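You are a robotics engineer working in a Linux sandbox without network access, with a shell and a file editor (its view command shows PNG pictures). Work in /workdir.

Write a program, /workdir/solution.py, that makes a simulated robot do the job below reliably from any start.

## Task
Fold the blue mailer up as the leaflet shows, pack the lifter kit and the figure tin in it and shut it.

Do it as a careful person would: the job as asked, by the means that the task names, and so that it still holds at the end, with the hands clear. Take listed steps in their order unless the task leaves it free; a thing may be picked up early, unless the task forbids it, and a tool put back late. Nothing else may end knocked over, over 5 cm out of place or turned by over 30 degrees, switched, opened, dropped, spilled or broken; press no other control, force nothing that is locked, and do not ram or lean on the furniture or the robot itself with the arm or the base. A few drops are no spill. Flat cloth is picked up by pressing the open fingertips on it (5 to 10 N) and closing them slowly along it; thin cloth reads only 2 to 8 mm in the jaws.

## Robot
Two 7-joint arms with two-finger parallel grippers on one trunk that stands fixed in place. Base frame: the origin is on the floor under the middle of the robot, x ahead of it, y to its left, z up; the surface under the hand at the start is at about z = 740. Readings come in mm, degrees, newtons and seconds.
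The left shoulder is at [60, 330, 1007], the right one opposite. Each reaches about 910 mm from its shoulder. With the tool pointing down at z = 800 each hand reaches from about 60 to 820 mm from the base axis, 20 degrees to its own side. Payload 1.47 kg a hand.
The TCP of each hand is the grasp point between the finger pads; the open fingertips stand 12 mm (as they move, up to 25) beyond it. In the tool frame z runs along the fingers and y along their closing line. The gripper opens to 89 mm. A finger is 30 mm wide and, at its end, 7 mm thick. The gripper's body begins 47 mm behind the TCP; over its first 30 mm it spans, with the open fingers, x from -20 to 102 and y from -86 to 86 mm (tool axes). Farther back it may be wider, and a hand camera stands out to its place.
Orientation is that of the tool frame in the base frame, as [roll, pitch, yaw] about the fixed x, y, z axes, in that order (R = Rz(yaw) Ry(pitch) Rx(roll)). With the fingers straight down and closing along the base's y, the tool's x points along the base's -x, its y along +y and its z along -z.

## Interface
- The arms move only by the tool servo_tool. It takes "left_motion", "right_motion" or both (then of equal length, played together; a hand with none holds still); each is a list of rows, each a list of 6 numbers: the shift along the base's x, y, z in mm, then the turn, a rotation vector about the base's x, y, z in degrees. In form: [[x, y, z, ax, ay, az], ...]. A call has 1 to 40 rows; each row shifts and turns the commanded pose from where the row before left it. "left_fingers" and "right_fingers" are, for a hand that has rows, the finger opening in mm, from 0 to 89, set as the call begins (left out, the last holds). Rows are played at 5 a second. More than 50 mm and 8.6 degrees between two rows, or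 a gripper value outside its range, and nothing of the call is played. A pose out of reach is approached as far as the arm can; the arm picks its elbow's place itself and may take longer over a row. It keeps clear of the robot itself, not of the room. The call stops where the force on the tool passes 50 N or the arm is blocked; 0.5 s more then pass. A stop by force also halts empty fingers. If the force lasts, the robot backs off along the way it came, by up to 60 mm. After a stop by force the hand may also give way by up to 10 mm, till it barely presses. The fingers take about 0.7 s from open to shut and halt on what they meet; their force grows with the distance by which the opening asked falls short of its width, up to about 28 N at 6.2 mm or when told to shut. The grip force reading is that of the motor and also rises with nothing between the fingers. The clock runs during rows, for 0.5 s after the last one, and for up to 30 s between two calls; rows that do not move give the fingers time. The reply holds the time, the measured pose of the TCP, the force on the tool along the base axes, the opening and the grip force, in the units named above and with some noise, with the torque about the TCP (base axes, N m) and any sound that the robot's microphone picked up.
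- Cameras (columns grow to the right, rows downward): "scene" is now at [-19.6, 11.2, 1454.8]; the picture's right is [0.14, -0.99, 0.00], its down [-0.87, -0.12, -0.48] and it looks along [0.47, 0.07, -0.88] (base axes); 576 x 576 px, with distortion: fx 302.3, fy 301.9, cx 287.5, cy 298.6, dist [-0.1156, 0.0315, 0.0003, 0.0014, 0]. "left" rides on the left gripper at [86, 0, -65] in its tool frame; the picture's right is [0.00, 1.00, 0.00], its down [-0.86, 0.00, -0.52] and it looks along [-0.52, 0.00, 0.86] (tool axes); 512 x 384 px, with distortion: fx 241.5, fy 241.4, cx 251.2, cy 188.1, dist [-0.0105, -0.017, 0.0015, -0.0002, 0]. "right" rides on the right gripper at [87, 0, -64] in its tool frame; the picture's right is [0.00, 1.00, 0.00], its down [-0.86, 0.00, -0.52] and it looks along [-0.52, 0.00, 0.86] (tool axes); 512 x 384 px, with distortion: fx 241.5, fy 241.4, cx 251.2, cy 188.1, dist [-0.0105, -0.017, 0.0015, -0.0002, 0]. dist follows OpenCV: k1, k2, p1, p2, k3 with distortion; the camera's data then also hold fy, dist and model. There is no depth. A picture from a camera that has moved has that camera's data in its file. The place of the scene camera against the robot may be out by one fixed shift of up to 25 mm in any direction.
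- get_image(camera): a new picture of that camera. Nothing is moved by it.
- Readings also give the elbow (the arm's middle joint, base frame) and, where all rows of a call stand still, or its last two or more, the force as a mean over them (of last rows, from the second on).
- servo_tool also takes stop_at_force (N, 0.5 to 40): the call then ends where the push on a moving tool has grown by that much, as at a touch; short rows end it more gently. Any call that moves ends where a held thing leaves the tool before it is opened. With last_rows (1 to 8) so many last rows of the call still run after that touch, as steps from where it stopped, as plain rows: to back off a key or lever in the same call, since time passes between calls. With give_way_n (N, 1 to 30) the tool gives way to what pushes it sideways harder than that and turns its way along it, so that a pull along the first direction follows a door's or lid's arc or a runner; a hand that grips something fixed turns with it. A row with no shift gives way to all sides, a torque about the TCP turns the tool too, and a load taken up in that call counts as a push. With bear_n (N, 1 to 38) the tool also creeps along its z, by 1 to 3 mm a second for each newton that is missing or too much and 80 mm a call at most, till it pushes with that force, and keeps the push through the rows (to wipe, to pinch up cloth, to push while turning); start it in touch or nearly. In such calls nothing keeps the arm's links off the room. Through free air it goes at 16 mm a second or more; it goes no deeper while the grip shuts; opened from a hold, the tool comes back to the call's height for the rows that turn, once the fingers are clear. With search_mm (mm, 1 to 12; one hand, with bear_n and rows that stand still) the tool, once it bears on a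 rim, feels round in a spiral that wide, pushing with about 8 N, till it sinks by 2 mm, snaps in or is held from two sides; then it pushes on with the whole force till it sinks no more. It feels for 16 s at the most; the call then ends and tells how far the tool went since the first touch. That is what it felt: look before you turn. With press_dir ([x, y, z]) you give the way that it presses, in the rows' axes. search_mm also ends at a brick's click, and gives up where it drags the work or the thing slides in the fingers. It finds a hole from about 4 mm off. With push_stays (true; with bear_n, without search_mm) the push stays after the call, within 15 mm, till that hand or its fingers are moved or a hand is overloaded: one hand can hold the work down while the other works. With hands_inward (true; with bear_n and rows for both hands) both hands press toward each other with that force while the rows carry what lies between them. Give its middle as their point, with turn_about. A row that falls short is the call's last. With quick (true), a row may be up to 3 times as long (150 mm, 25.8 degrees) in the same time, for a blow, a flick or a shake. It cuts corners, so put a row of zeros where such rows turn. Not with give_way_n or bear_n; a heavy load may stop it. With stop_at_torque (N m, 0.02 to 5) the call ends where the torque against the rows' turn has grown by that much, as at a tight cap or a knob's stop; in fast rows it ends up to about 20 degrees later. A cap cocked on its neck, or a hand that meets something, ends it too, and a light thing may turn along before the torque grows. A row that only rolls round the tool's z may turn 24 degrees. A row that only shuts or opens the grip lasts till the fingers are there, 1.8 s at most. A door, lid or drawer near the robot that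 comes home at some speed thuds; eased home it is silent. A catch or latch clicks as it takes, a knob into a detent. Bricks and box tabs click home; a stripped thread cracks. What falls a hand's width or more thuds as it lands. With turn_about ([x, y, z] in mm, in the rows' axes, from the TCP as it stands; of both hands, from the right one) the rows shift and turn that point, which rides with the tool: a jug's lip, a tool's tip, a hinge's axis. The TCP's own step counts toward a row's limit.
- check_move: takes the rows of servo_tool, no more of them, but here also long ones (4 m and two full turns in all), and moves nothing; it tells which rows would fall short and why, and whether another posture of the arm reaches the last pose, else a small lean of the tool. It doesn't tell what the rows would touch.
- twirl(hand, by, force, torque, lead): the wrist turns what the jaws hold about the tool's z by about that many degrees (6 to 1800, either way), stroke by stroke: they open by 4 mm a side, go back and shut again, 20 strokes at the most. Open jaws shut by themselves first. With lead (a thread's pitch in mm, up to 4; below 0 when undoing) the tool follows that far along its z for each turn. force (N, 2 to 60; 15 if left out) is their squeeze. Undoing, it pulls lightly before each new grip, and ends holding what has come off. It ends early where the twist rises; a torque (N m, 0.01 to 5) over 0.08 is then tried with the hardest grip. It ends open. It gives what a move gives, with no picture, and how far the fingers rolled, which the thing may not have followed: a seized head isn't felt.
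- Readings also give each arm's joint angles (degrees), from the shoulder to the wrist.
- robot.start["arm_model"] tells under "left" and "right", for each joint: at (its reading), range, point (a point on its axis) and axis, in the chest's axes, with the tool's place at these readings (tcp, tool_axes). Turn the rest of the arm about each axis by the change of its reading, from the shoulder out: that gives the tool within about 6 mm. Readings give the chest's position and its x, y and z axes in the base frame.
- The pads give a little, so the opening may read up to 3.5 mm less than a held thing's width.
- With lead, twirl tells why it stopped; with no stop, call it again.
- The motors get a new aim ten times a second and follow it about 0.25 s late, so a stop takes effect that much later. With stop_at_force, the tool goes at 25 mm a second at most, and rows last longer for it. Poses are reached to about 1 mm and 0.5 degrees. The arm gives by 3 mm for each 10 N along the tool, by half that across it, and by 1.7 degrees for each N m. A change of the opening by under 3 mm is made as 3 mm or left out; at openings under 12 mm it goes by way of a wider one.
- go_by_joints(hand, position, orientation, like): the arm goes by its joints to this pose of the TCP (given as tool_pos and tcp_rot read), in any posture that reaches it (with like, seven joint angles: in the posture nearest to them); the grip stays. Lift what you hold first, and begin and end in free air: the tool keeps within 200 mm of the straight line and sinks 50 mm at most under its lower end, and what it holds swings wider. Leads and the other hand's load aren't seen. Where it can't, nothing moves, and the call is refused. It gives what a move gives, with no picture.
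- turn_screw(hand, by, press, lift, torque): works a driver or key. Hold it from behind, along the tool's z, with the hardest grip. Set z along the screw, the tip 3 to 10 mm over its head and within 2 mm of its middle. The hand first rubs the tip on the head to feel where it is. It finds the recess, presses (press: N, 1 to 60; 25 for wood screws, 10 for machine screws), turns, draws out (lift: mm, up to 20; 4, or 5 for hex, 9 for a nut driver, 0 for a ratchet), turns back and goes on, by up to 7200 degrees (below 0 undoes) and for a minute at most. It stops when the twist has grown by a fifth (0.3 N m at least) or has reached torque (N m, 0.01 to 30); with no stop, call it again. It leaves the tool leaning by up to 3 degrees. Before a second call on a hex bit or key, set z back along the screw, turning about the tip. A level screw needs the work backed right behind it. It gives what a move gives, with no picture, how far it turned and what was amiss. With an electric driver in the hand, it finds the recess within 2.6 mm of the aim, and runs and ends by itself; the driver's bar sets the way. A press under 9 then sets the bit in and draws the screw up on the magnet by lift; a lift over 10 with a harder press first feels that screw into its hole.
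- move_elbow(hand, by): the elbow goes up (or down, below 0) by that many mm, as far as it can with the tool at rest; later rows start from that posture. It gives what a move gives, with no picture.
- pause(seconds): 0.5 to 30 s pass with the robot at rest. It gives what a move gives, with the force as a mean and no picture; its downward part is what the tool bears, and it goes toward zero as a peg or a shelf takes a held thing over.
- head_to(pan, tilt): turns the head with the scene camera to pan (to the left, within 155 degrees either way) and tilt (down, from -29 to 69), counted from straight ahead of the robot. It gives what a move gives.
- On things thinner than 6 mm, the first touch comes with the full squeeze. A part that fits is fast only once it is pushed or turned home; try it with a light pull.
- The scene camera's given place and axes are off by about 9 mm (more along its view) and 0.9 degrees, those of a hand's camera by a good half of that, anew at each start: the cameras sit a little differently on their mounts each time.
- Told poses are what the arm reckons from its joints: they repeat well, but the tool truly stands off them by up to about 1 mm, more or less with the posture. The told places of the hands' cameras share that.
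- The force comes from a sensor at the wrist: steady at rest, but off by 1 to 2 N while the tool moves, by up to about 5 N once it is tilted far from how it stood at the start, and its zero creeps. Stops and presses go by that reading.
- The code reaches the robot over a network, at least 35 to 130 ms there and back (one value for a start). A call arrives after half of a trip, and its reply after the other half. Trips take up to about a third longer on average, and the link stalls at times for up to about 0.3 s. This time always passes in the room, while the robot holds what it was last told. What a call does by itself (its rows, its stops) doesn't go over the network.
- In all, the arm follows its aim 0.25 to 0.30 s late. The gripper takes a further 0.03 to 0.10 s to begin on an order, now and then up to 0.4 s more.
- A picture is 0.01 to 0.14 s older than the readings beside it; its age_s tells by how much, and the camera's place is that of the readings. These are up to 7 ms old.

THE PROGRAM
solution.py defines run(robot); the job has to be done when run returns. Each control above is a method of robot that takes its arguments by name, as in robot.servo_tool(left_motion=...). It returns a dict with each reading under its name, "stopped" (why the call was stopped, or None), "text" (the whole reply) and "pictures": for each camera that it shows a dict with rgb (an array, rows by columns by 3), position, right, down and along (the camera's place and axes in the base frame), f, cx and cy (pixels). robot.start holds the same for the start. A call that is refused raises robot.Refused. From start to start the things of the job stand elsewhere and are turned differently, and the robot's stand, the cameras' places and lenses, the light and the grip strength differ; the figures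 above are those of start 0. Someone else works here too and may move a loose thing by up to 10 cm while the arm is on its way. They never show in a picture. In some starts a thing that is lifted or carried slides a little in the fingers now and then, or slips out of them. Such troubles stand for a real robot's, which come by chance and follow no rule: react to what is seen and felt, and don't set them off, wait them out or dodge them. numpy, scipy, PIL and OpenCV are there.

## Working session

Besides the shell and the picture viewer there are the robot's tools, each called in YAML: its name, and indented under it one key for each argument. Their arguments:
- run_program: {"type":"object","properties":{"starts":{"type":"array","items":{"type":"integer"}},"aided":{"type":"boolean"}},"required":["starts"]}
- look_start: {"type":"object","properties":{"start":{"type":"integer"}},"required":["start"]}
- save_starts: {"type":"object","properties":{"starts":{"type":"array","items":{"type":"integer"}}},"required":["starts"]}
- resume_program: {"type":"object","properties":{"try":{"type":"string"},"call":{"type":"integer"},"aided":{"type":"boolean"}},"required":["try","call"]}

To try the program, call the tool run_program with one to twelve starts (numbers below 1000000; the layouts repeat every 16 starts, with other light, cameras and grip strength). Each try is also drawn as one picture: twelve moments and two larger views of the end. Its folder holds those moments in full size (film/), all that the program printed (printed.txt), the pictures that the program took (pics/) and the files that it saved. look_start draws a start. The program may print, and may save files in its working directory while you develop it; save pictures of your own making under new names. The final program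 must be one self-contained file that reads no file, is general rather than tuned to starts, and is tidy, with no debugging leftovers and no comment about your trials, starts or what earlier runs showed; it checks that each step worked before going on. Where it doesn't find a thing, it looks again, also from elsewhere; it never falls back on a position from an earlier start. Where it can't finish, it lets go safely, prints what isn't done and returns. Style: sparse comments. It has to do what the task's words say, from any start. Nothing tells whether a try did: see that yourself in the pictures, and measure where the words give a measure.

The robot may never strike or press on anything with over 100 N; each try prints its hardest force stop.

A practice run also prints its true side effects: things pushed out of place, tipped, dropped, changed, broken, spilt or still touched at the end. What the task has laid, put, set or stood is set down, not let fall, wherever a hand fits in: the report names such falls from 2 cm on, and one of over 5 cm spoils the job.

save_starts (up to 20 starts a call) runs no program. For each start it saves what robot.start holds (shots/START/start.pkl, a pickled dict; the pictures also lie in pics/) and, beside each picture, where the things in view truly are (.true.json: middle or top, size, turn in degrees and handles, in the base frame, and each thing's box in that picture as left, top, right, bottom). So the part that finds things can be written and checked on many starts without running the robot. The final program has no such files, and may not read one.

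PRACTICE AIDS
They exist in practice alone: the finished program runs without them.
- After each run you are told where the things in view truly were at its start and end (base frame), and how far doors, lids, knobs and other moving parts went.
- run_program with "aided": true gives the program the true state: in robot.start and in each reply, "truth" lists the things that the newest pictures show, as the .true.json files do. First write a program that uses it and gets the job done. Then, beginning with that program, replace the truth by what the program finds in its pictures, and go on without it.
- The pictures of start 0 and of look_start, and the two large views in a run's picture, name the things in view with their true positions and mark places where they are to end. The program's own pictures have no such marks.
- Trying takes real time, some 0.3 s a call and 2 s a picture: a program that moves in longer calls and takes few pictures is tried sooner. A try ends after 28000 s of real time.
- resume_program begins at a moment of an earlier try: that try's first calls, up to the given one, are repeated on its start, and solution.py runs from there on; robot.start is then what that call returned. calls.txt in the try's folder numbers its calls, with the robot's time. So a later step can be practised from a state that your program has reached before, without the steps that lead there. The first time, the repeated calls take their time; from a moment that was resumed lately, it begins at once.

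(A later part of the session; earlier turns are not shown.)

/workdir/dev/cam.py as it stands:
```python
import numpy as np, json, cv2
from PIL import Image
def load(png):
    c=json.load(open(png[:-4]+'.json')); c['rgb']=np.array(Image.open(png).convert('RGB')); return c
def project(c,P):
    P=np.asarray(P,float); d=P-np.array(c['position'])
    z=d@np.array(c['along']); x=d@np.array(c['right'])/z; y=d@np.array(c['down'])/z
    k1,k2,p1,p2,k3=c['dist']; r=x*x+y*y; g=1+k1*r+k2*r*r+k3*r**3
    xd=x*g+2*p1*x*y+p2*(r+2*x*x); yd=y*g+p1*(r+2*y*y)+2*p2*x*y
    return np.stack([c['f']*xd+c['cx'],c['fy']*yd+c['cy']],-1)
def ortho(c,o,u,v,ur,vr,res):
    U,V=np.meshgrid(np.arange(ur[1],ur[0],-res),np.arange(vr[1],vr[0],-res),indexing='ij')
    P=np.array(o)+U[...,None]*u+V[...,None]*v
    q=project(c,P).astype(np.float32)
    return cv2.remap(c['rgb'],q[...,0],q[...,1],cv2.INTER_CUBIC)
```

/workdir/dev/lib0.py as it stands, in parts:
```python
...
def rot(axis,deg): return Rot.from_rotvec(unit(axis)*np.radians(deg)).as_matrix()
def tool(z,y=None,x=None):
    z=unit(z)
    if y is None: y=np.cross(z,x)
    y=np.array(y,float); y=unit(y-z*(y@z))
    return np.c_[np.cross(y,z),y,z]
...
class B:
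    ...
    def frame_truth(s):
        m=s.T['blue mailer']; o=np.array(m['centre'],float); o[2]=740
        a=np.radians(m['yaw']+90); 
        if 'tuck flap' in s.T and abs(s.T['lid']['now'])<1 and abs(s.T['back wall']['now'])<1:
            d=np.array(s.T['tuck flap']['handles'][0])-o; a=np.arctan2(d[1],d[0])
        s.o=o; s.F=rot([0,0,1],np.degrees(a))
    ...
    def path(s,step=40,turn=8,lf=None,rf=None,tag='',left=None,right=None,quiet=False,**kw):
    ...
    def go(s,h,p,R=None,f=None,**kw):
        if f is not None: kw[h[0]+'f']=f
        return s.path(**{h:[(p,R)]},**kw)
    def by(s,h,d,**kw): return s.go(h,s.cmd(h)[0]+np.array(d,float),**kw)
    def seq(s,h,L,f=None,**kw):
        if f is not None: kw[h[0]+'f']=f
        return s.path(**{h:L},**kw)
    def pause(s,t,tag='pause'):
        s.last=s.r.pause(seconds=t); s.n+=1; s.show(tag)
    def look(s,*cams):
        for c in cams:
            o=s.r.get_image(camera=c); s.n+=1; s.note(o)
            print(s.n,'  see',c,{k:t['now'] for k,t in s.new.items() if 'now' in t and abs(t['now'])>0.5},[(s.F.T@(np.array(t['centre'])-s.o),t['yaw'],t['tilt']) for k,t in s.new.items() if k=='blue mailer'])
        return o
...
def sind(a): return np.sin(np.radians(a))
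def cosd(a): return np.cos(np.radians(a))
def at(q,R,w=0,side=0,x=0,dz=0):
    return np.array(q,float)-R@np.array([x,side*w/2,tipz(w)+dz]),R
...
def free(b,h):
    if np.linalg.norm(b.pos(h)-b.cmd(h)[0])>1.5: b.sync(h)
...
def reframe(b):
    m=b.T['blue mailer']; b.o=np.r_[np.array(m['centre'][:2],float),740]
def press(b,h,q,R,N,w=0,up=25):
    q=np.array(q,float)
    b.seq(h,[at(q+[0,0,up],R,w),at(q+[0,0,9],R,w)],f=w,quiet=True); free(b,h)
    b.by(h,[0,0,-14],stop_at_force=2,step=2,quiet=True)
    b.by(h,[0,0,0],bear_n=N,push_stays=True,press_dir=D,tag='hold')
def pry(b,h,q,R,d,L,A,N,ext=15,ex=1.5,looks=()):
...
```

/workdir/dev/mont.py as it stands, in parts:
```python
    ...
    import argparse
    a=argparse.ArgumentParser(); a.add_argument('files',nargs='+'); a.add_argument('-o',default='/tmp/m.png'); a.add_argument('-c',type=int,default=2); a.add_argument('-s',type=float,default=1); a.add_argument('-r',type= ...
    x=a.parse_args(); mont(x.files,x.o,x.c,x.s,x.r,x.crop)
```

resume_program:
  try: "022_start9"
  call: 21
  aided: true

```text
start 9: the program ran to its end; ended at 183 s after 44 calls; force stops 0; side effects: swap box is still touched; picture: runs/025_start9/film.png
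truly, at the start (base frame, mm): blue mailer middle [391.0, 98.0, 741.0], turned -96.0 degrees; lifter kit middle [457.0, -238.0, 759.0], turned 113.0 degrees; blue mailer inside top [395.0, 98.0, 743.0], turned -96.0 degrees; figure tin middle [551.0, -204.0, 758.0], turned 106.0 degrees; swap goods board middle [504.0, -221.0, 745.0], turned 110.0 degrees; blue mailer right inner wall middle [372.0, -90.0, 741.0], turned to -0.0 degrees (shut 90.0, open 0.0); blue mailer back wall middle [473.0, 90.0, 741.0], turned to -0.0 degrees (shut 90.0, open 0.0); blue mailer left back ear middle [483.0, 197.0, 741.0], turned to 0.0 degrees (shut 90.0, open 0.0); blue mailer left outer wall middle [403.0, 218.0, 741.0], turned to -0.0 degrees (shut 90.0, open 0.0); blue mailer right wall top middle [375.0, -56.0, 741.0], turned to -0.0 degrees (shut 90.0, open 0.0); blue mailer right back ear middle [461.0, -17.0, 741.0], turned to 0.0 degrees (shut 90.0, open 0.0); blue mailer left wall top middle [406.0, 252.0, 741.0], turned to -0.0 degrees (shut 90.0, open 0.0); blue mailer right lid wing middle [544.0, -18.0, 741.0], turned to 0.0 degrees (shut 90.0, open 0.0); blue mailer lid middle [554.0, 82.0, 741.0], turned to -0.0 degrees (shut 90.0, open 0.0); blue mailer left lid wing middle [564.0, 181.0, 741.0], turned to 0.0 degrees (shut 90.0, open 0.0); blue mailer right outer wall middle [379.0, -21.0, 741.0], turned to -0.0 degrees (shut 90.0, open 0.0)
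truly, at the end (base frame, mm): blue mailer middle [397.0, 95.0, 741.0], turned -96.0 degrees; lifter kit middle [457.0, -238.0, 759.0], turned 113.0 degrees; blue mailer inside top [401.0, 94.0, 743.0], turned -96.0 degrees; figure tin middle [551.0, -204.0, 758.0], turned 106.0 degrees; blue mailer front wall middle [315.0, 103.0, 742.0], turned to 0.3 degrees (shut 90.0, open 0.0); blue mailer tuck flap middle [575.0, 77.0, 884.0], turned to 1.0 degrees (shut 90.0, open 0.0); blue mailer left front ear middle [327.0, 210.0, 742.0], turned to -0.0 degrees (shut 90.0, open 0.0); blue mailer back wall middle [469.0, 88.0, 765.0], turned to 48.2 degrees (shut 90.0, open 0.0); blue mailer left outer wall middle [409.0, 214.0, 742.0], turned to 0.1 degrees (shut 90.0, open 0.0); blue mailer left back ear middle [479.0, 195.0, 764.0], turned to 0.0 degrees (shut 90.0, open 0.0); blue mailer lid middle [523.0, 82.0, 826.0], turned to -0.2 degrees (shut 90.0, open 0.0); blue mailer left wall top middle [412.0, 249.0, 742.0], turned to -0.0 degrees (shut 90.0, open 0.0); blue mailer right front ear middle [305.0, -4.0, 742.0], turned to -0.0 degrees (shut 90.0, open 0.0); blue mailer right outer wall middle [385.0, -25.0, 742.0], turned to 0.1 degrees (shut 90.0, open 0.0); mailer leaflet middle [801.0, 120.0, 873.0], turned -95.0 degrees; blue mailer right lid wing middle [513.0, -17.0, 826.0], turned to 0.0 degrees (shut 90.0, open 0.0)
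truly, parts that move: blue mailer right inner wall turns from 90 (shut) to 0 (open) degrees: -0 at the start, -0 to -0 on the way, -0 at the end; blue mailer back wall turns from 90 (shut) to 0 (open) degrees: -0 at the start, -0 to 106.8 on the way, 48.2 at the end; blue mailer left back ear turns from 90 (shut) to 0 (open) degrees: 0 at the start, 0 to 0 on the way, 0 at the end; blue mailer left outer wall turns from 90 (shut) to 0 (open) degrees: -0 at the start, -0 to 0.2 on the way, 0.1 at the end; blue mailer right wall top turns from 90 (shut) to 0 (open) degrees: -0 at the start, -0 to -0 on the way, -0 at the end; blue mailer right back ear turns from 90 (shut) to 0 (open) degrees: 0 at the start, 0 to 0 on the way, 0 at the end; blue mailer left wall top turns from 90 (shut) to 0 (open) degrees: -0 at the start, -0 to -0 on the way, -0 at the end; blue mailer right lid wing turns from 90 (shut) to 0 (open) degrees: 0 at the start, 0 to 0 on the way, 0 at the end
ay([ 0.1, -1. ,  1. ]), -95.0, 0)]
18 back r [281.9 -20.1  39.8] e[ 3.7 -1.2  0.7] F[5.3 0.4 0.8] w0.0 
19   see right {'back wall': 12.0, 'lid': -2.5} [(array([-0.9, -1.1,  1. ]), -96.0, 0)]
20 A70 r [139.8 -19.4 213.2] e[-0.2 -0.4 -0. ] F[ 1.2  0.9 -0.6] w0.0 
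21   see right {'tuck flap': 3.6, 'back wall': 61.8, 'lid': 11.0} [(array([-0.9, -1.1,  1. ]), -96.0, 0)]
22 back r [275.9 -19.8  58.7] e[ 1.7 -0.8 -0.1] F[ 2.4 -0.4  0.2] w0.0 
23   see right {'tuck flap': 1.4, 'back wall': 22.1} [(array([-0.9, -1.1,  1. ]), -96.0, 0)]
24 A90 r [ 67.1 -18.5 226.2] e[ 0.6  0.5 -0.3] F[ 1.2  0.5 -0.5] w0.0 
25   see right {'tuck flap': 2.8, 'back wall': 83.0, 'lid': 9.4} [(array([-0.9, -1.1,  1. ]), -96.0, 0)]
26 back r [269.2 -19.4  78.4] e[ 0.7 -0.4  0.3] F[ 0.3  0.5 -0.6] w0.0 
27   see right {'tuck flap': 1.4, 'back wall': 35.9, 'lid': 0.9} [(array([-0.9, -1.1,  1. ]), -96.0, 0)]
28 A90 r [ 67.2 -19.1 226.2] e[ 0.7 -0.1 -0.3] F[ 0.8  0.2 -0.7] w0.0 
29   see right {'tuck flap': 1.9, 'back wall': 84.7, 'lid': 7.4} [(array([-0.9, -1.1,  1. ]), -96.0, 0)]
30 back r [268.6 -18.6  78.1] e[ 0.1  0.3 -0. ] F[-0.   0.2 -0.7] w0.0 
31   see right {'tuck flap': 1.4, 'back wall': 39.0, 'lid': 0.9} [(array([ 0.1, -1. ,  1. ]), -96.0, 0)]
32 A110 r [ -6.7 -19.  212.8] e[ 0.3 -0.  -0.4] F[ 1.   0.9 -0.4] w0.0 
33   see right {'tuck flap': 1.7, 'back wall': 106.2, 'lid': 7.2} [(array([ 0.1, -1. ,  1. ]), -96.0, 0)]
34 back r [262.3 -18.7  96.6] e[ 0.9  0.3 -0.2] F[0.6 0.3 0. ] w0.0 
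35   see right {'tuck flap': 1.4, 'back wall': 47.3, 'lid': 0.8} [(array([ 0.1, -1. ,  1. ]), -96.0, 0)]
36 A110 r [ -6.7 -18.7 213.4] e[0.4 0.3 0.2] F[ 1.   0.5 -0.5] w0.0 
37   see right {'tuck flap': 1.4, 'back wall': 106.7, 'lid': 6.4} [(array([ 0.1, -1. ,  1. ]), -96.0, 0)]
38 pause l [-33.2  20.1  28.2] e[ 0.3 -0.4 -0.1] F[-2.9  0.7 20.8] w0.0 | r [ -6.8 -18.8 212.7] e[ 0.3  0.2 -0.5] F[ 0.8  0.3 -0.2] w0.0 
39   see right {'tuck flap': 1.4, 'back wall': 106.8, 'lid': 6.4} [(array([ 0.1, -1. ,  1. ]), -96.0, 0)]
40 back r [261.3 -18.9  96.3] e[-0.1  0.1 -0.5] F[-0.2  0.8 -0.7] w0.0 
41   see right {'tuck flap': 1.0, 'back wall': 48.2} [(array([ 0.1, -1. ,  1. ]), -96.0, 0)]
42 pause l [-33.   19.9  28.2] e[ 0.6 -0.6 -0.1] F[-2.9  0.6 20.7] w0.0 | r [261.4 -19.4  96.3] e[ 0.  -0.4 -0.5] F[-0.1  0.7 -0.7] w0.0 
43   see right {'tuck flap': 1.0, 'back wall': 48.2} [(array([ 0.1, -1. ,  1. ]), -96.0, 0)]
44   see scene {'tuck flap': 1.0, 'back wall': 48.2} [(array([ 0.1, -1. ,  1. ]), -96.0, 0)]
```

```bash
cd /workdir; head -22 runs/025*/printed.txt | cut -c1-200
```

```text
1   see right {'back wall': 6.8} [(array([396.,  97., 741.]), -96.0, 0)]
6 hold l [-32.4  19.6  28.3] e[0. 0. 0.] F[-3.   0.6 20.3] w0.0 
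7   see left {'back wall': 7.9} [(array([ 1.1, -0.9,  1. ]), -95.0, 0)]
8 under r [283.4 -19.7  28.5] e[ 3.5 -0.7  1.4] F[4.1 1.  0.1] w0.0 
9   see right {'back wall': 8.9} [(array([0., 0., 1.]), -95.0, 0)]
10 A45 r [220.5 -19.2 161.1] e[ 0.7 -0.2  0.1] F[ 1.6  0.9 -0.3] w0.0 
11   see right {'tuck flap': 4.1, 'back wall': 35.7, 'lid': 12.1} [(array([0., 0., 1.]), -95.0, 0)]
12 back r [282.3 -19.7  40.5] e[ 4.1 -0.7  1.4] F[5.8 1.  0.4] w0.0 
13   see right {'back wall': 10.3, 'lid': -0.9} [(array([-1. , -0.1,  1. ]), -95.0, 0)]
14 A45 r [218.8 -18.7 161.9] e[ 0.2  0.2 -0.4] F[ 1.8  0.8 -0.3] w0.0 
15   see right {'tuck flap': 3.8, 'back wall': 36.8, 'lid': 11.5} [(array([-1. , -0.1,  1. ]), -95.0, 0)]
16 pause l [-33.7  20.4  28.2] e[-0.2 -0.1 -0.1] F[-3.7  1.  21.5] w0.0 | r [218.7 -19.  161.9] e[ 0.2 -0.1 -0.4] F[ 1.3  0.  -1.2] w0.0 
17   see right {'tuck flap': 3.9, 'back wall': 36.9, 'lid': 11.5} [(array([ 0.1, -1. ,  1. ]), -95.0, 0)]
18 back r [281.9 -20.1  39.8] e[ 3.7 -1.2  0.7] F[5.3 0.4 0.8] w0.0 
19   see right {'back wall': 12.0, 'lid': -2.5} [(array([-0.9, -1.1,  1. ]), -96.0, 0)]
20 A70 r [139.8 -19.4 213.2] e[-0.2 -0.4 -0. ] F[ 1.2  0.9 -0.6] w0.0 
21   see right {'tuck flap': 3.6, 'back wall': 61.8, 'lid': 11.0} [(array([-0.9, -1.1,  1. ]), -96.0, 0)]
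22 back r [275.9 -19.8  58.7] e[ 1.7 -0.8 -0.1] F[ 2.4 -0.4  0.2] w0.0 
23   see right {'tuck flap': 1.4, 'back wall': 22.1} [(array([-0.9, -1.1,  1. ]), -96.0, 0)]
24 A90 r [ 67.1 -18.5 226.2] e[ 0.6  0.5 -0.3] F[ 1.2  0.5 -0.5] w0.0 
25   see right {'tuck flap': 2.8, 'back wall': 83.0, 'lid': 9.4} [(array([-0.9, -1.1,  1. ]), -96.0, 0)]
26 back r [269.2 -19.4  78.4] e[ 0.7 -0.4  0.3] F[ 0.3  0.5 -0.6] w0.0 
```

```bash
cd /workdir; python3 - <<'E'
import sys; sys.path.insert(0,'dev')
from cam import *
import glob
tiles=[]
for s in range(16):
    T={}
    for f in glob.glob(f'shots/{s}/pics/*.true.json'):
        j=json.load(open(f))
        for t in (j if isinstance(j,list) else j.get('things',j.get('truth'))): T[t['name']]=t
    m=T['blue mailer']; o=np.r_[m['centre'][:2],740]; a=np.radians(m['yaw']+90)
    u=np.array([np.cos(a),np.sin(a),0]); v=np.array([-np.sin(a),np.cos(a),0])
    c=load(glob.glob(f'shots/{s}/pics/*scene.png')[0])
    im=ortho(c,o,u,v,(-250,450),(-480,320),2.5).copy()
    for uu in (270,310,350): cv2.line(im,(110,int((450-uu)/2.5)),(146,int((450-uu)/2.5)),(255,0,0),1)
    cv2.putText(im,str(s),(3,15),0,0.5,(255,255,0),1); tiles.append(im)
Image.fromarray(np.vstack([np.hstack(tiles[i:i+4]) for i in range(0,16,4)])).save('/tmp/m.png')
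E
```

```text
(no output)
```

View /tmp/m.png

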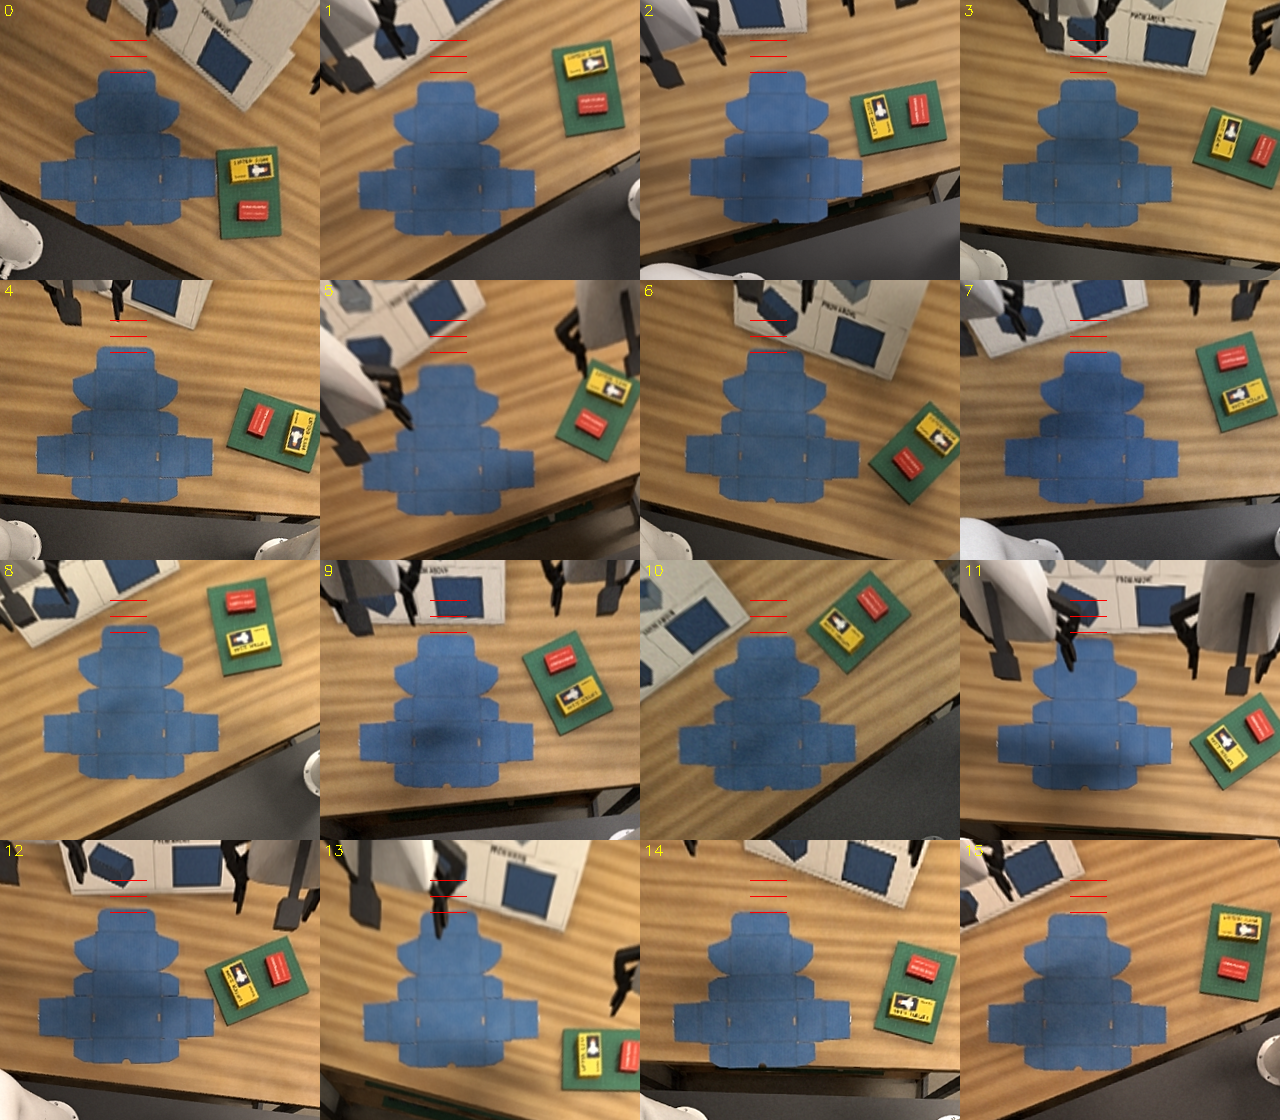

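```bash
cd /workdir; cat > dev/e6.py <<'E'
def run(robot):
    b=B(robot); b.look('right'); b.frame_truth(); b.F=rot(Z,-6)
    b.by('left',[0,0,40],quiet=True)
    Rh=rot(U,-35)@tool(D,x=-U)
    b.go('left',[0,200,70],Rh,quiet=True)
    press(b,'left',[0,190,0],Rh,18); b.look('left'); reframe(b)
    R=rot(U,35)@tool(D,x=-U)
    def pt(th):
        if th<90: return at([51.5+215*cosd(th),-5,1.5+219*sind(th)-14],R,x=15)
        return at([51.5+195*cosd(th),-5,4.5+195*sind(th)],R,x=15,side=0,dz=3)
    cur=25
    for A,back,wait in ((135,50,0),(155,60,0),(170,65,0),(179,70,0),(179,70,10)):
        b.seq('right',[pt(t) for t in np.arange(cur,A+.1,1)[::-4][::-1]],tag=f'A{A}'); b.look('right')
        if wait: b.pause(wait); b.look('right')
        b.seq('right',[pt(t) for t in np.arange(A,back-.1,-4)],tag='back'); b.look('right'); cur=back
    b.pause(25); b.look('right','scene')
E
cat dev/lib0.py dev/e6.py > solution.py
```

```text
(no output)
```

resume_program:
  try: "025_start9"
  call: 64
  aided: true

```text
start 9: the program ran to its end; ended at 286 s after 32 calls; force stops 0; side effects: swap box left inner is still touched; picture: runs/026_start9/film.png
truly, at the start (base frame, mm): blue mailer middle [391.0, 98.0, 741.0], turned -96.0 degrees; lifter kit middle [457.0, -238.0, 759.0], turned 113.0 degrees; blue mailer inside top [395.0, 98.0, 743.0], turned -96.0 degrees; figure tin middle [551.0, -204.0, 758.0], turned 106.0 degrees; swap goods board middle [504.0, -221.0, 745.0], turned 110.0 degrees; blue mailer right inner wall middle [372.0, -90.0, 741.0], turned to -0.0 degrees (shut 90.0, open 0.0); blue mailer back wall middle [473.0, 90.0, 741.0], turned to -0.0 degrees (shut 90.0, open 0.0); blue mailer left back ear middle [483.0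, 197.0, 741.0], turned to 0.0 degrees (shut 90.0, open 0.0); blue mailer left outer wall middle [403.0, 218.0, 741.0], turned to -0.0 degrees (shut 90.0, open 0.0); blue mailer right wall top middle [375.0, -56.0, 741.0], turned to -0.0 degrees (shut 90.0, open 0.0); blue mailer right back ear middle [461.0, -17.0, 741.0], turned to 0.0 degrees (shut 90.0, open 0.0); blue mailer left wall top middle [406.0, 252.0, 741.0], turned to -0.0 degrees (shut 90.0, open 0.0); blue mailer right lid wing middle [544.0, -18.0, 741.0], turned to 0.0 degrees (shut 90.0, open 0.0); blue mailer lid middle [554.0, 82.0, 741.0], turned to -0.0 degrees (shut 90.0, open 0.0); blue mailer left lid wing middle [564.0, 181.0, 741.0], turned to 0.0 degrees (shut 90.0, open 0.0); blue mailer right outer wall middle [379.0, -21.0, 741.0], turned to -0.0 degrees (shut 90.0, open 0.0)
truly, at the end (base frame, mm): blue mailer middle [397.0, 95.0, 741.0], turned -96.0 degrees; lifter kit middle [457.0, -238.0, 759.0], turned 113.0 degrees; blue mailer inside top [401.0, 95.0, 743.0], turned -96.0 degrees; figure tin middle [551.0, -204.0, 758.0], turned 106.0 degrees; blue mailer left inner wall middle [416.0, 283.0, 741.0], turned to 0.1 degrees (shut 90.0, open 0.0); blue mailer left wall top middle [413.0, 249.0, 741.0], turned to -0.1 degrees (shut 90.0, open 0.0); blue mailer left outer wall middle [409.0, 215.0, 742.0], turned to 0.0 degrees (shut 90.0, open 0.0); blue mailer left back ear middle [464.0, 197.0, 771.0], turned to -1.4 degrees (shut 90.0, open 0.0); blue mailer left front ear middle [327.0, 210.0, 742.0], turned to -0.0 degrees (shut 90.0, open 0.0); blue mailer left lid wing middle [443.0, 191.0, 848.0], turned to 0.0 degrees (shut 90.0, open 0.0); blue mailer tuck flap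 middle [396.0, 95.0, 917.0], turned to 0.3 degrees (shut 90.0, open 0.0); blue mailer lid middle [433.0, 92.0, 848.0], turned to 35.0 degrees (shut 90.0, open 0.0); blue mailer right lid wing middle [423.0, -8.0, 848.0], turned to 0.0 degrees (shut 90.0, open 0.0); blue mailer back wall middle [452.0, 90.0, 773.0], turned to 83.0 degrees (shut 90.0, open 0.0); blue mailer right back ear middle [442.0, -17.0, 771.0], turned to -1.4 degrees (shut 90.0, open 0.0); blue mailer front wall middle [315.0, 104.0, 742.0], turned to 0.3 degrees (shut 90.0, open 0.0)
truly, parts that move: blue mailer right inner wall turns from 90 (shut) to 0 (open) degrees: -0 at the start, -0 to -0 on the way, -0 at the end; blue mailer back wall turns from 90 (shut) to 0 (open) degrees: -0 at the start, -0 to 138.7 on the way, 83 at the end; blue mailer left back ear turns from 90 (shut) to 0 (open) degrees: 0 at the start, -5 to 0 on the way, -1.4 at the end; blue mailer left outer wall turns from 90 (shut) to 0 (open) degrees: -0 at the start, -0 to 0.2 on the way, 0 at the end; blue mailer right wall top turns from 90 (shut) to 0 (open) degrees: -0 at the start, -0 to -0 on the way, -0 at the end; blue mailer right back ear turns from 90 (shut) to 0 (open) degrees: 0 at the start, -1.4 to 0 on the way, -1.4 at the end; blue mailer left wall top turns from 90 (shut) to 0 (open) degrees: -0 at the start, -0.1 to -0 on the way, -0.1 at the end; blue mailer right lid wing turns from 90 (shut) to 0 (open) degrees: 0 at the start, 0 to 0 on the way, 0 at the end
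([0., 0., 2.]), -96.0, 0)]
10 back r [202.1 -18.1 177.7] e[0.3 0.9 0.1] F[ 0.1  0.2 -0.2] w0.0 
11   see right {'tuck flap': 1.0, 'lid': 1.2, 'back wall': 65.0} [(array([0., 0., 2.]), -96.0, 0)]
12 A155 r [-109.9  -20.6  109.5] e[0.3 0.1 0.2] F[0.9 0.7 0.7] w0.0 
13   see right {'tuck flap': 3.2, 'lid': 24.1, 'left back ear': -3.0, 'back wall': 137.4} [(array([0., 0., 2.]), -96.0, 0)]
14 back r [164.2 -18.4 202.4] e[ 0.1  0.5 -0.2] F[ 0.3  0.4 -0.6] w0.0 
15   see right {'tuck flap': 1.5, 'left back ear': -1.3, 'lid': 8.6, 'back wall': 73.9, 'right back ear': -1.3} [(array([0., 0., 2.]), -96.0, 0)]
16 A170 r [-125.4  -20.5   60.7] e[ 0.1  0.2 -0.1] F[0.5 1.  1. ] w0.0 
17   see right {'tuck flap': 3.4, 'lid': 44.0, 'left back ear': -5.0, 'back wall': 138.7} [(array([0., 0., 2.]), -96.0, 0)]
18 back r [154.  -18.3 207.2] e[ 0.   0.7 -0.3] F[-0.1  1.1 -0.6] w0.0 
19   see right {'left back ear': -1.3, 'tuck flap': 1.5, 'lid': 19.8, 'back wall': 79.5, 'right back ear': -1.3} [(array([0., 0., 2.]), -96.0, 0)]
20 A179 r [-127.   -20.2   31.8] e[1.5 0.5 1.5] F[ 1.7 -0.   5.8] w0.0 
21   see right {'tuck flap': -4.4, 'lid': 59.3, 'left back ear': -4.1, 'back wall': 138.0} [(array([0., 0., 2.]), -96.0, 0)]
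22 back r [136.6 -18.3 214.4] e[ 0.1  0.6 -0.1] F[-0.1  0.8 -0.4] w0.0 
23   see right {'left back ear': -1.3, 'tuck flap': 0.7, 'lid': 28.7, 'back wall': 81.8, 'right back ear': -1.3} [(array([0., 0., 1.]), -96.0, 0)]
24 A179 r [-127.4  -20.9   31.8] e[ 1.1 -0.2  1.5] F[ 0.5 -2.1  5.6] w0.0 
25   see right {'tuck flap': -3.9, 'lid': 60.5, 'left back ear': -2.7, 'back wall': 136.9} [(array([0., 0., 2.]), -96.0, 0)]
26 pause l [ -1.2 204.7  23.9] e[ 0.4  0.1 -0.4] F[-4.4 -1.2 17.2] w0.0 | r [-127.5  -20.8   31.7] e[ 1.  -0.2  1.4] F[ 0.1 -1.5  5.4] w0.0 
27   see right {'tuck flap': -4.2, 'lid': 60.5, 'left back ear': -3.4, 'back wall': 137.0} [(array([0., 0., 1.]), -96.0, 0)]
28 back r [137.2 -18.4 214.2] e[ 0.7  0.6 -0.3] F[ 0.1  0.4 -0.5] w0.0 
29   see right {'left back ear': -1.4, 'lid': 35.0, 'back wall': 83.0, 'right back ear': -1.4} [(array([0., 0., 1.]), -96.0, 0)]
30 pause l [ -1.1 204.8  23.9] e[ 0.5  0.3 -0.4] F[-4.3 -1.2 17.2] w0.0 | r [137.  -18.5 214.2] e[ 0.5  0.5 -0.3] F[ 0.   0.6 -0.7] w0.0 
31   see right {'left back ear': -1.4, 'lid': 35.0, 'back wall': 83.0, 'right back ear': -1.4} [(array([0., 0., 1.]), -96.0, 0)]
32   see scene {'left back ear': -1.4, 'lid': 35.0, 'back wall': 83.0, 'right back ear': -1.4} [(array([0., 0., 1.]), -96.0, 0)]
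```

```bash
cd /workdir; head -12 runs/026*/printed.txt | cut -c1-200; ls runs/026*/pics | tail -22 | tr '\n' ' '
```

```text
1   see right {'tuck flap': 1.0, 'back wall': 48.2} [(array([397.,  95., 741.]), -96.0, 0)]
6 hold l [ -1.6 204.6  24.3] e[0. 0. 0.] F[-3.7 -1.6 12. ] w0.0 
7   see left {'tuck flap': 1.0, 'back wall': 48.1} [(array([0., 0., 1.]), -96.0, 0)]
8 A135 r [-70.4 -20.9 164.2] e[ 1.  -0.2 -0.6] F[ 0.6  1.  -0.3] w0.0 
9   see right {'tuck flap': 1.0, 'lid': 6.1, 'back wall': 130.5} [(array([0., 0., 2.]), -96.0, 0)]
10 back r [202.1 -18.1 177.7] e[0.3 0.9 0.1] F[ 0.1  0.2 -0.2] w0.0 
11   see right {'tuck flap': 1.0, 'lid': 1.2, 'back wall': 65.0} [(array([0., 0., 2.]), -96.0, 0)]
12 A155 r [-109.9  -20.6  109.5] e[0.3 0.1 0.2] F[0.9 0.7 0.7] w0.0 
13   see right {'tuck flap': 3.2, 'lid': 24.1, 'left back ear': -3.0, 'back wall': 137.4} [(array([0., 0., 2.]), -96.0, 0)]
14 back r [164.2 -18.4 202.4] e[ 0.1  0.5 -0.2] F[ 0.3  0.4 -0.6] w0.0 
15   see right {'tuck flap': 1.5, 'left back ear': -1.3, 'lid': 8.6, 'back wall': 73.9, 'right back ear': -1.3} [(array([0., 0., 2.]), -96.0, 0)]
16 A170 r [-125.4  -20.5   60.7] e[ 0.1  0.2 -0.1] F[0.5 1.  1. ] w0.0 
101_right.json 101_right.png 103_right.json 103_right.png 106_right.json 106_right.png 108_right.json 108_right.png 111_right.json 111_right.png 113_right.json 113_right.png 116_right.json 116_right.png 118_right.json 118_right.png 121_right.json 121_right.png 124_right.json 124_right.png 125_scene.json 125_scene.png 
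```

View /workdir/runs/026_start9/film.png

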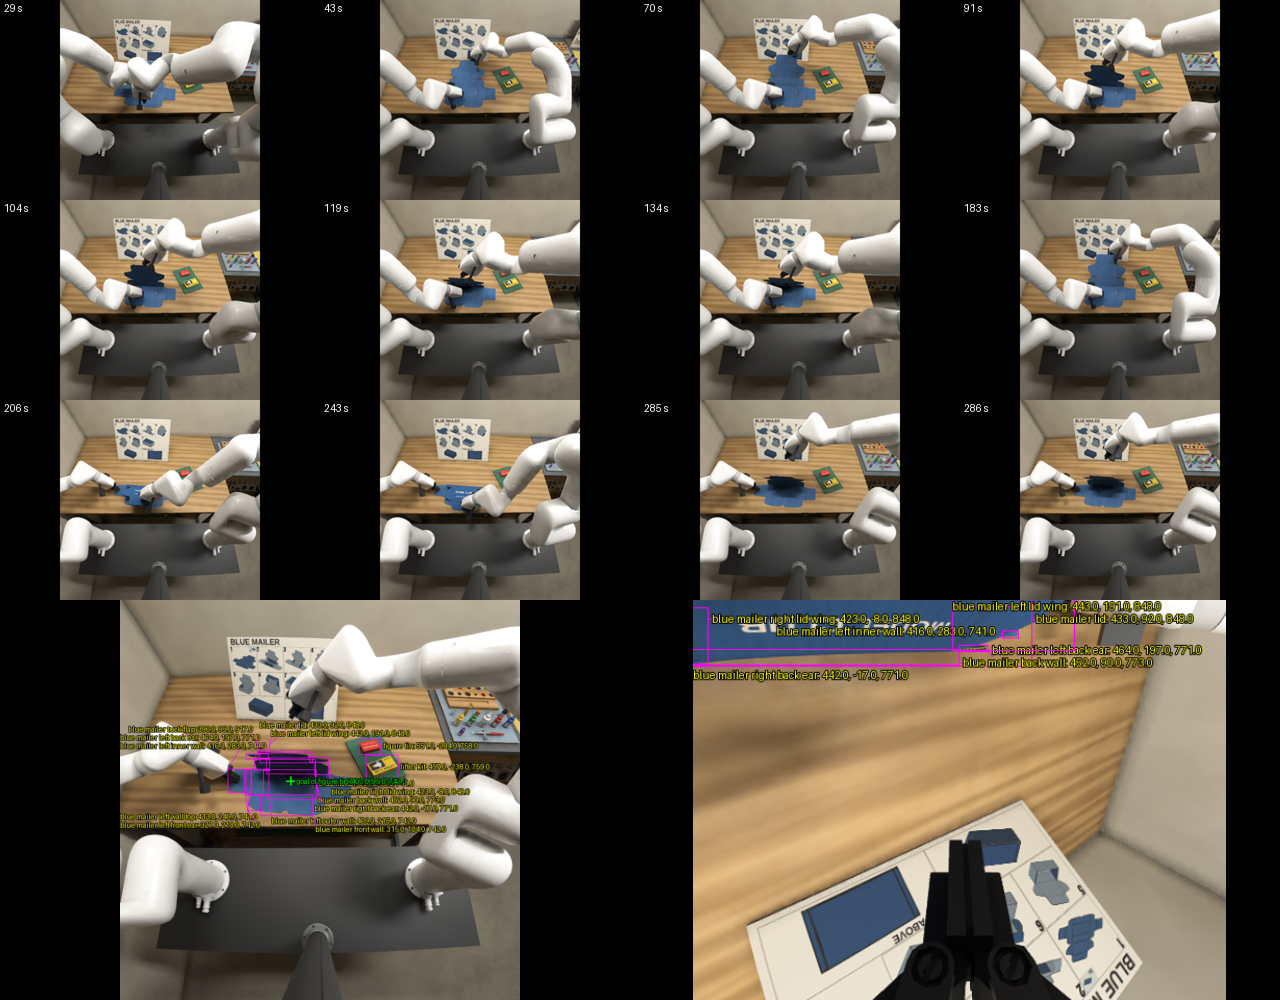

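```bash
cd /workdir; cat >> dev/lib0.py <<'E'
def lean(side=0,back=0,x=-U): return rot(U,-side)@rot(V,back)@tool(D,x=x)
def bear(b,h,N): b.by(h,[0,0,0],bear_n=N,push_stays=True,press_dir=D,tag='hold')
def up(b,h,z=40): b.by(h,[0,0,z],quiet=True); free(b,h)
E
cat > dev/e7.py <<'E'
def run(robot):
    b=B(robot); b.frame_truth()
    Rw=tool(D,x=V); Rh=lean(40,15,U)
    b.path(left=[([60,100,150],tool(D,x=-V)),([85,30,100],Rh)],right=[([-150,-60,150],Rw),([-150,-30,100],Rw)],lf=0,rf=0,quiet=True)
    press(b,'left',[92,-20,0],Rh,10)
    pry(b,'right',[-114.5,-30,0],Rw,U,166,35,4,ext=6,ex=1.2)
    bear(b,'left',20); b.look('right'); m=b.T['blue mailer']; print(m)
    b.o=b.o+b.F@[6,0,0]
    w=60
    def pt(be):
        R=rot(V,np.interp(be,[7,50,90],[-20,-20,0]))@Rw
        return at([51.5-166*cosd(be)+3*cosd(be),-30,1.5+166*sind(be)],R,w,-1,dz=-np.interp(be,[7,40,90],[15,11,28]))
    p,R=pt(7)
    b.seq('right',[(p+[-15,0,50],R),(p+[-15,0,0],R),(p,R)],f=w,tag='at edge')
    b.seq('right',[pt(t) for t in np.arange(10,46,3)],tag='45'); b.look('right')
    b.seq('right',[pt(t) for t in np.arange(48,91,3)],tag='90'); b.look('right','scene')
    p,R=at([51.5,-30,167.5],Rw,3,0,dz=-28)
    b.seq('right',[(p,R)]*3,f=0,step=8,tag='pinch'); b.look('right')
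    r=p[2]-104.5
    b.seq('right',[([51.5-103*cosd(t),-30,1.5+103*sind(t)+r],Rw) for t in np.arange(87,29,-3)],tag='30'); b.look('right','scene')
    b.seq('right',[([51.5-103*cosd(t),-30,1.5+103*sind(t)+r],Rw) for t in np.arange(27,5,-3)],tag='6'); b.look('right','scene')
E
cat dev/lib0.py dev/e7.py > solution.py
```

```text
(no output)
```

run_program:
  starts: [9]
  aided: true

```text
start 9: the program ran to its end; ended at 41 s after 27 calls; force stops 0; side effects: swap box front is still touched; swap box back is still touched; picture: runs/027_start9/film.png
truly, at the start (base frame, mm): blue mailer middle [391.0, 98.0, 741.0], turned -96.0 degrees; lifter kit middle [457.0, -238.0, 759.0], turned 113.0 degrees; blue mailer inside top [395.0, 98.0, 743.0], turned -96.0 degrees; figure tin middle [551.0, -204.0, 758.0], turned 106.0 degrees; swap goods board middle [504.0, -221.0, 745.0], turned 110.0 degrees; blue mailer right inner wall middle [372.0, -90.0, 741.0], turned to -0.0 degrees (shut 90.0, open 0.0); blue mailer back wall middle [473.0, 90.0, 741.0], turned to -0.0 degrees (shut 90.0, open 0.0); blue mailer left back ear middle [483.0, 197.0, 741.0], turned to 0.0 degrees (shut 90.0, open 0.0); blue mailer left outer wall middle [403.0, 218.0, 741.0], turned to -0.0 degrees (shut 90.0, open 0.0); blue mailer right wall top middle [375.0, -56.0, 741.0], turned to -0.0 degrees (shut 90.0, open 0.0); blue mailer right back ear middle [461.0, -17.0, 741.0], turned to 0.0 degrees (shut 90.0, open 0.0); blue mailer left wall top middle [406.0, 252.0, 741.0], turned to -0.0 degrees (shut 90.0, open 0.0); blue mailer right lid wing middle [544.0, -18.0, 741.0], turned to 0.0 degrees (shut 90.0, open 0.0); blue mailer lid middle [554.0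, 82.0, 741.0], turned to -0.0 degrees (shut 90.0, open 0.0); blue mailer left lid wing middle [564.0, 181.0, 741.0], turned to 0.0 degrees (shut 90.0, open 0.0); blue mailer right outer wall middle [379.0, -21.0, 741.0], turned to -0.0 degrees (shut 90.0, open 0.0)
truly, at the end (base frame, mm): blue mailer middle [396.0, 98.0, 750.0], turned -96.0 degrees; lifter kit middle [457.0, -238.0, 759.0], turned 113.0 degrees; blue mailer inside top [400.0, 98.0, 751.0], turned -96.0 degrees; figure tin middle [551.0, -204.0, 758.0], turned 106.0 degrees; blue mailer back wall middle [478.0, 89.0, 742.0], turned to 8.9 degrees (shut 90.0, open 0.0); blue mailer front wall middle [344.0, 104.0, 789.0], turned to 77.7 degrees (shut 90.0, open 0.0); blue mailer lid middle [559.0, 81.0, 742.0], turned to 1.0 degrees (shut 90.0, open 0.0); blue mailer right front ear middle [332.0, -3.0, 788.0], turned to 0.0 degrees (shut 90.0, open 0.0); blue mailer right back ear middle [465.0, -17.0, 742.0], turned to 0.1 degrees (shut 90.0, open 0.0); blue mailer left back ear middle [488.0, 197.0, 742.0], turned to 0.0 degrees (shut 90.0, open 0.0); blue mailer right lid wing middle [548.0, -19.0, 742.0], turned to 0.1 degrees (shut 90.0, open 0.0); blue mailer right outer wall middle [383.0, -21.0, 750.0], turned to 0.2 degrees (shut 90.0, open 0.0); blue mailer left lid wing middle [569.0, 180.0, 742.0], turned to 0.1 degrees (shut 90.0, open 0.0); blue mailer left front ear middle [355.0, 211.0, 788.0], turned to 0.0 degrees (shut 90.0, open 0.0); blue mailer tuck flap middle [636.0, 73.0, 743.0], turned to -0.0 degrees (shut 90.0, open 0.0); blue mailer right wall top middle [379.0, -56.0, 750.0], turned to -0.0 degrees (shut 90.0, open 0.0)
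truly, parts that move: blue mailer right inner wall turns from 90 (shut) to 0 (open) degrees: -0 at the start, -0 to -0 on the way, -0 at the end; blue mailer back wall turns from 90 (shut) to 0 (open) degrees: -0 at the start, -0 to 85.6 on the way, 8.9 at the end; blue mailer left back ear turns from 90 (shut) to 0 (open) degrees: 0 at the start, 0 to 0 on the way, 0 at the end; blue mailer left outer wall turns from 90 (shut) to 0 (open) degrees: -0 at the start, -0 to -0 on the way, 0 at the end; blue mailer right wall top turns from 90 (shut) to 0 (open) degrees: -0 at the start, -0 to -0 on the way, -0 at the end; blue mailer right back ear turns from 90 (shut) to 0 (open) degrees: 0 at the start, 0 to 0.1 on the way, 0.1 at the end; blue mailer left wall top turns from 90 (shut) to 0 (open) degrees: -0 at the start, -0 to -0 on the way, -0 at the end; blue mailer right lid wing turns from 90 (shut) to 0 (open) degrees: 0 at the start, 0 to 0.1 on the way, 0.1 at the end
4 hold l [99.3 -4.2 25.7] e[0. 0. 0.] F[-4.3 -0.4  6.3] w0.0 
7 push r [-118.1  -30.1   24.4] e[-1.9 -0.1  0. ] F[-4.2 -0.2  1. ] w0.0 
8 lift r [-82.8 -29.6 120.7] e[-3.7  0.4  1.1] F[-7.  -1.4  2.9] w0.0 
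9   see right {'back wall': 31.3, 'front wall': 9.7, 'lid': 1.0} [(array([12. ,  0.3, 29. ]), -96.0, 32)]
11   see right {'back wall': 6.2, 'lid': 0.7} [(array([4. , 0.4, 7. ]), -96.0, 6)]
12 hold l [103.3  -4.2  24.3] e[0. 0. 0.] F[-1.5  0.1 16. ] w0.0 
13   see right {'back wall': 6.2, 'lid': 0.7} [(array([4. , 0.4, 7. ]), -96.0, 6)]
{'name': 'blue mailer', 'centre': [395.0, 98.0, 747.0], 'size': [176.0, 103.0, 3.0], 'yaw': -96.0, 'tilt': 6, 'foot_top_z': [740.0, 754.0]}
14 at edge r [-88.3 -30.4  37. ] e[-4.2 -0.4 -0.6] F[-7.3 -1.9  0.3] w61.5 
15 45 r [-42.4 -30.6 133.8] e[ 0.2 -0.6  0.5] F[-2.2 -0.8 -1.1] w60.3 
16   see right {'back wall': 37.6, 'front wall': 5.1, 'lid': 4.6} [(array([12. ,  0.9, 41. ]), -96.0, 42)]
   TEXT ['right hand out of reach, approached as far as the arm can: row 15 (row 15: the arm would meet the other arm; short by 7.0 mm and 1.0 degrees)']
17 90 r [ 74.3 -30.7 161.9] e[-7.2 -0.7  1.5] F[-1.4  0.2  0.1] w60.3 
18   see right {'back wall': 85.6, 'front wall': 4.2, 'lid': 2.1} [(array([47.2,  0.6, 55. ]), -96.0, 87)]
19   see scene {'back wall': 85.6, 'front wall': 4.2, 'lid': 2.1} [(array([47.2,  0.6, 55. ]), -96.0, 87)]
20 pinch r [ 44.4 -30.8 164.8] e[-7.1 -0.8  0.7] F[-1.2 -0.8 -0.8] w2.7 
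21   see right {'back wall': 84.9, 'front wall': 1.0, 'lid': 2.8} [(array([48.2,  0.7, 56. ]), -96.0, 88)]
22 30 r [-41.  -30.6 114.1] e[-3.3 -0.6  1.5] F[ 6.9 -0.7 -0.2] w3.3 
23   see right {'back wall': 31.7, 'front wall': 54.1, 'lid': 1.2} [(array([ 6. ,  0.3, 29. ]), -96.0, 32)]
24   see scene {'back wall': 31.7, 'front wall': 54.1, 'lid': 1.2} [(array([ 6. ,  0.3, 29. ]), -96.0, 32)]
25 6 r [-55.3 -30.7  75.9] e[-4.3 -0.7  4. ] F[ 4.9 -1.3  1.7] w3.3 
26   see right {'back wall': 9.0, 'front wall': 77.6, 'lid': 1.0} [(array([-1. ,  0.5, 10. ]), -96.0, 9)]
27   see scene {'back wall': 8.9, 'front wall': 77.7, 'lid': 1.0} [(array([-1. ,  0.5, 10. ]), -96.0, 9)]
```

```bash
cd /workdir; head -12 runs/027*/printed.txt | cut -c1-250
```

```text
4 hold l [99.3 -4.2 25.7] e[0. 0. 0.] F[-4.3 -0.4  6.3] w0.0 
7 push r [-118.1  -30.1   24.4] e[-1.9 -0.1  0. ] F[-4.2 -0.2  1. ] w0.0 
8 lift r [-82.8 -29.6 120.7] e[-3.7  0.4  1.1] F[-7.  -1.4  2.9] w0.0 
9   see right {'back wall': 31.3, 'front wall': 9.7, 'lid': 1.0} [(array([12. ,  0.3, 29. ]), -96.0, 32)]
11   see right {'back wall': 6.2, 'lid': 0.7} [(array([4. , 0.4, 7. ]), -96.0, 6)]
12 hold l [103.3  -4.2  24.3] e[0. 0. 0.] F[-1.5  0.1 16. ] w0.0 
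13   see right {'back wall': 6.2, 'lid': 0.7} [(array([4. , 0.4, 7. ]), -96.0, 6)]
{'name': 'blue mailer', 'centre': [395.0, 98.0, 747.0], 'size': [176.0, 103.0, 3.0], 'yaw': -96.0, 'tilt': 6, 'foot_top_z': [740.0, 754.0]}
14 at edge r [-88.3 -30.4  37. ] e[-4.2 -0.4 -0.6] F[-7.3 -1.9  0.3] w61.5 
15 45 r [-42.4 -30.6 133.8] e[ 0.2 -0.6  0.5] F[-2.2 -0.8 -1.1] w60.3 
16   see right {'back wall': 37.6, 'front wall': 5.1, 'lid': 4.6} [(array([12. ,  0.9, 41. ]), -96.0, 42)]
   TEXT ['right hand out of reach, approached as far as the arm can: row 15 (row 15: the arm would meet the other arm; short by 7.0 mm and 1.0 degrees)']
```

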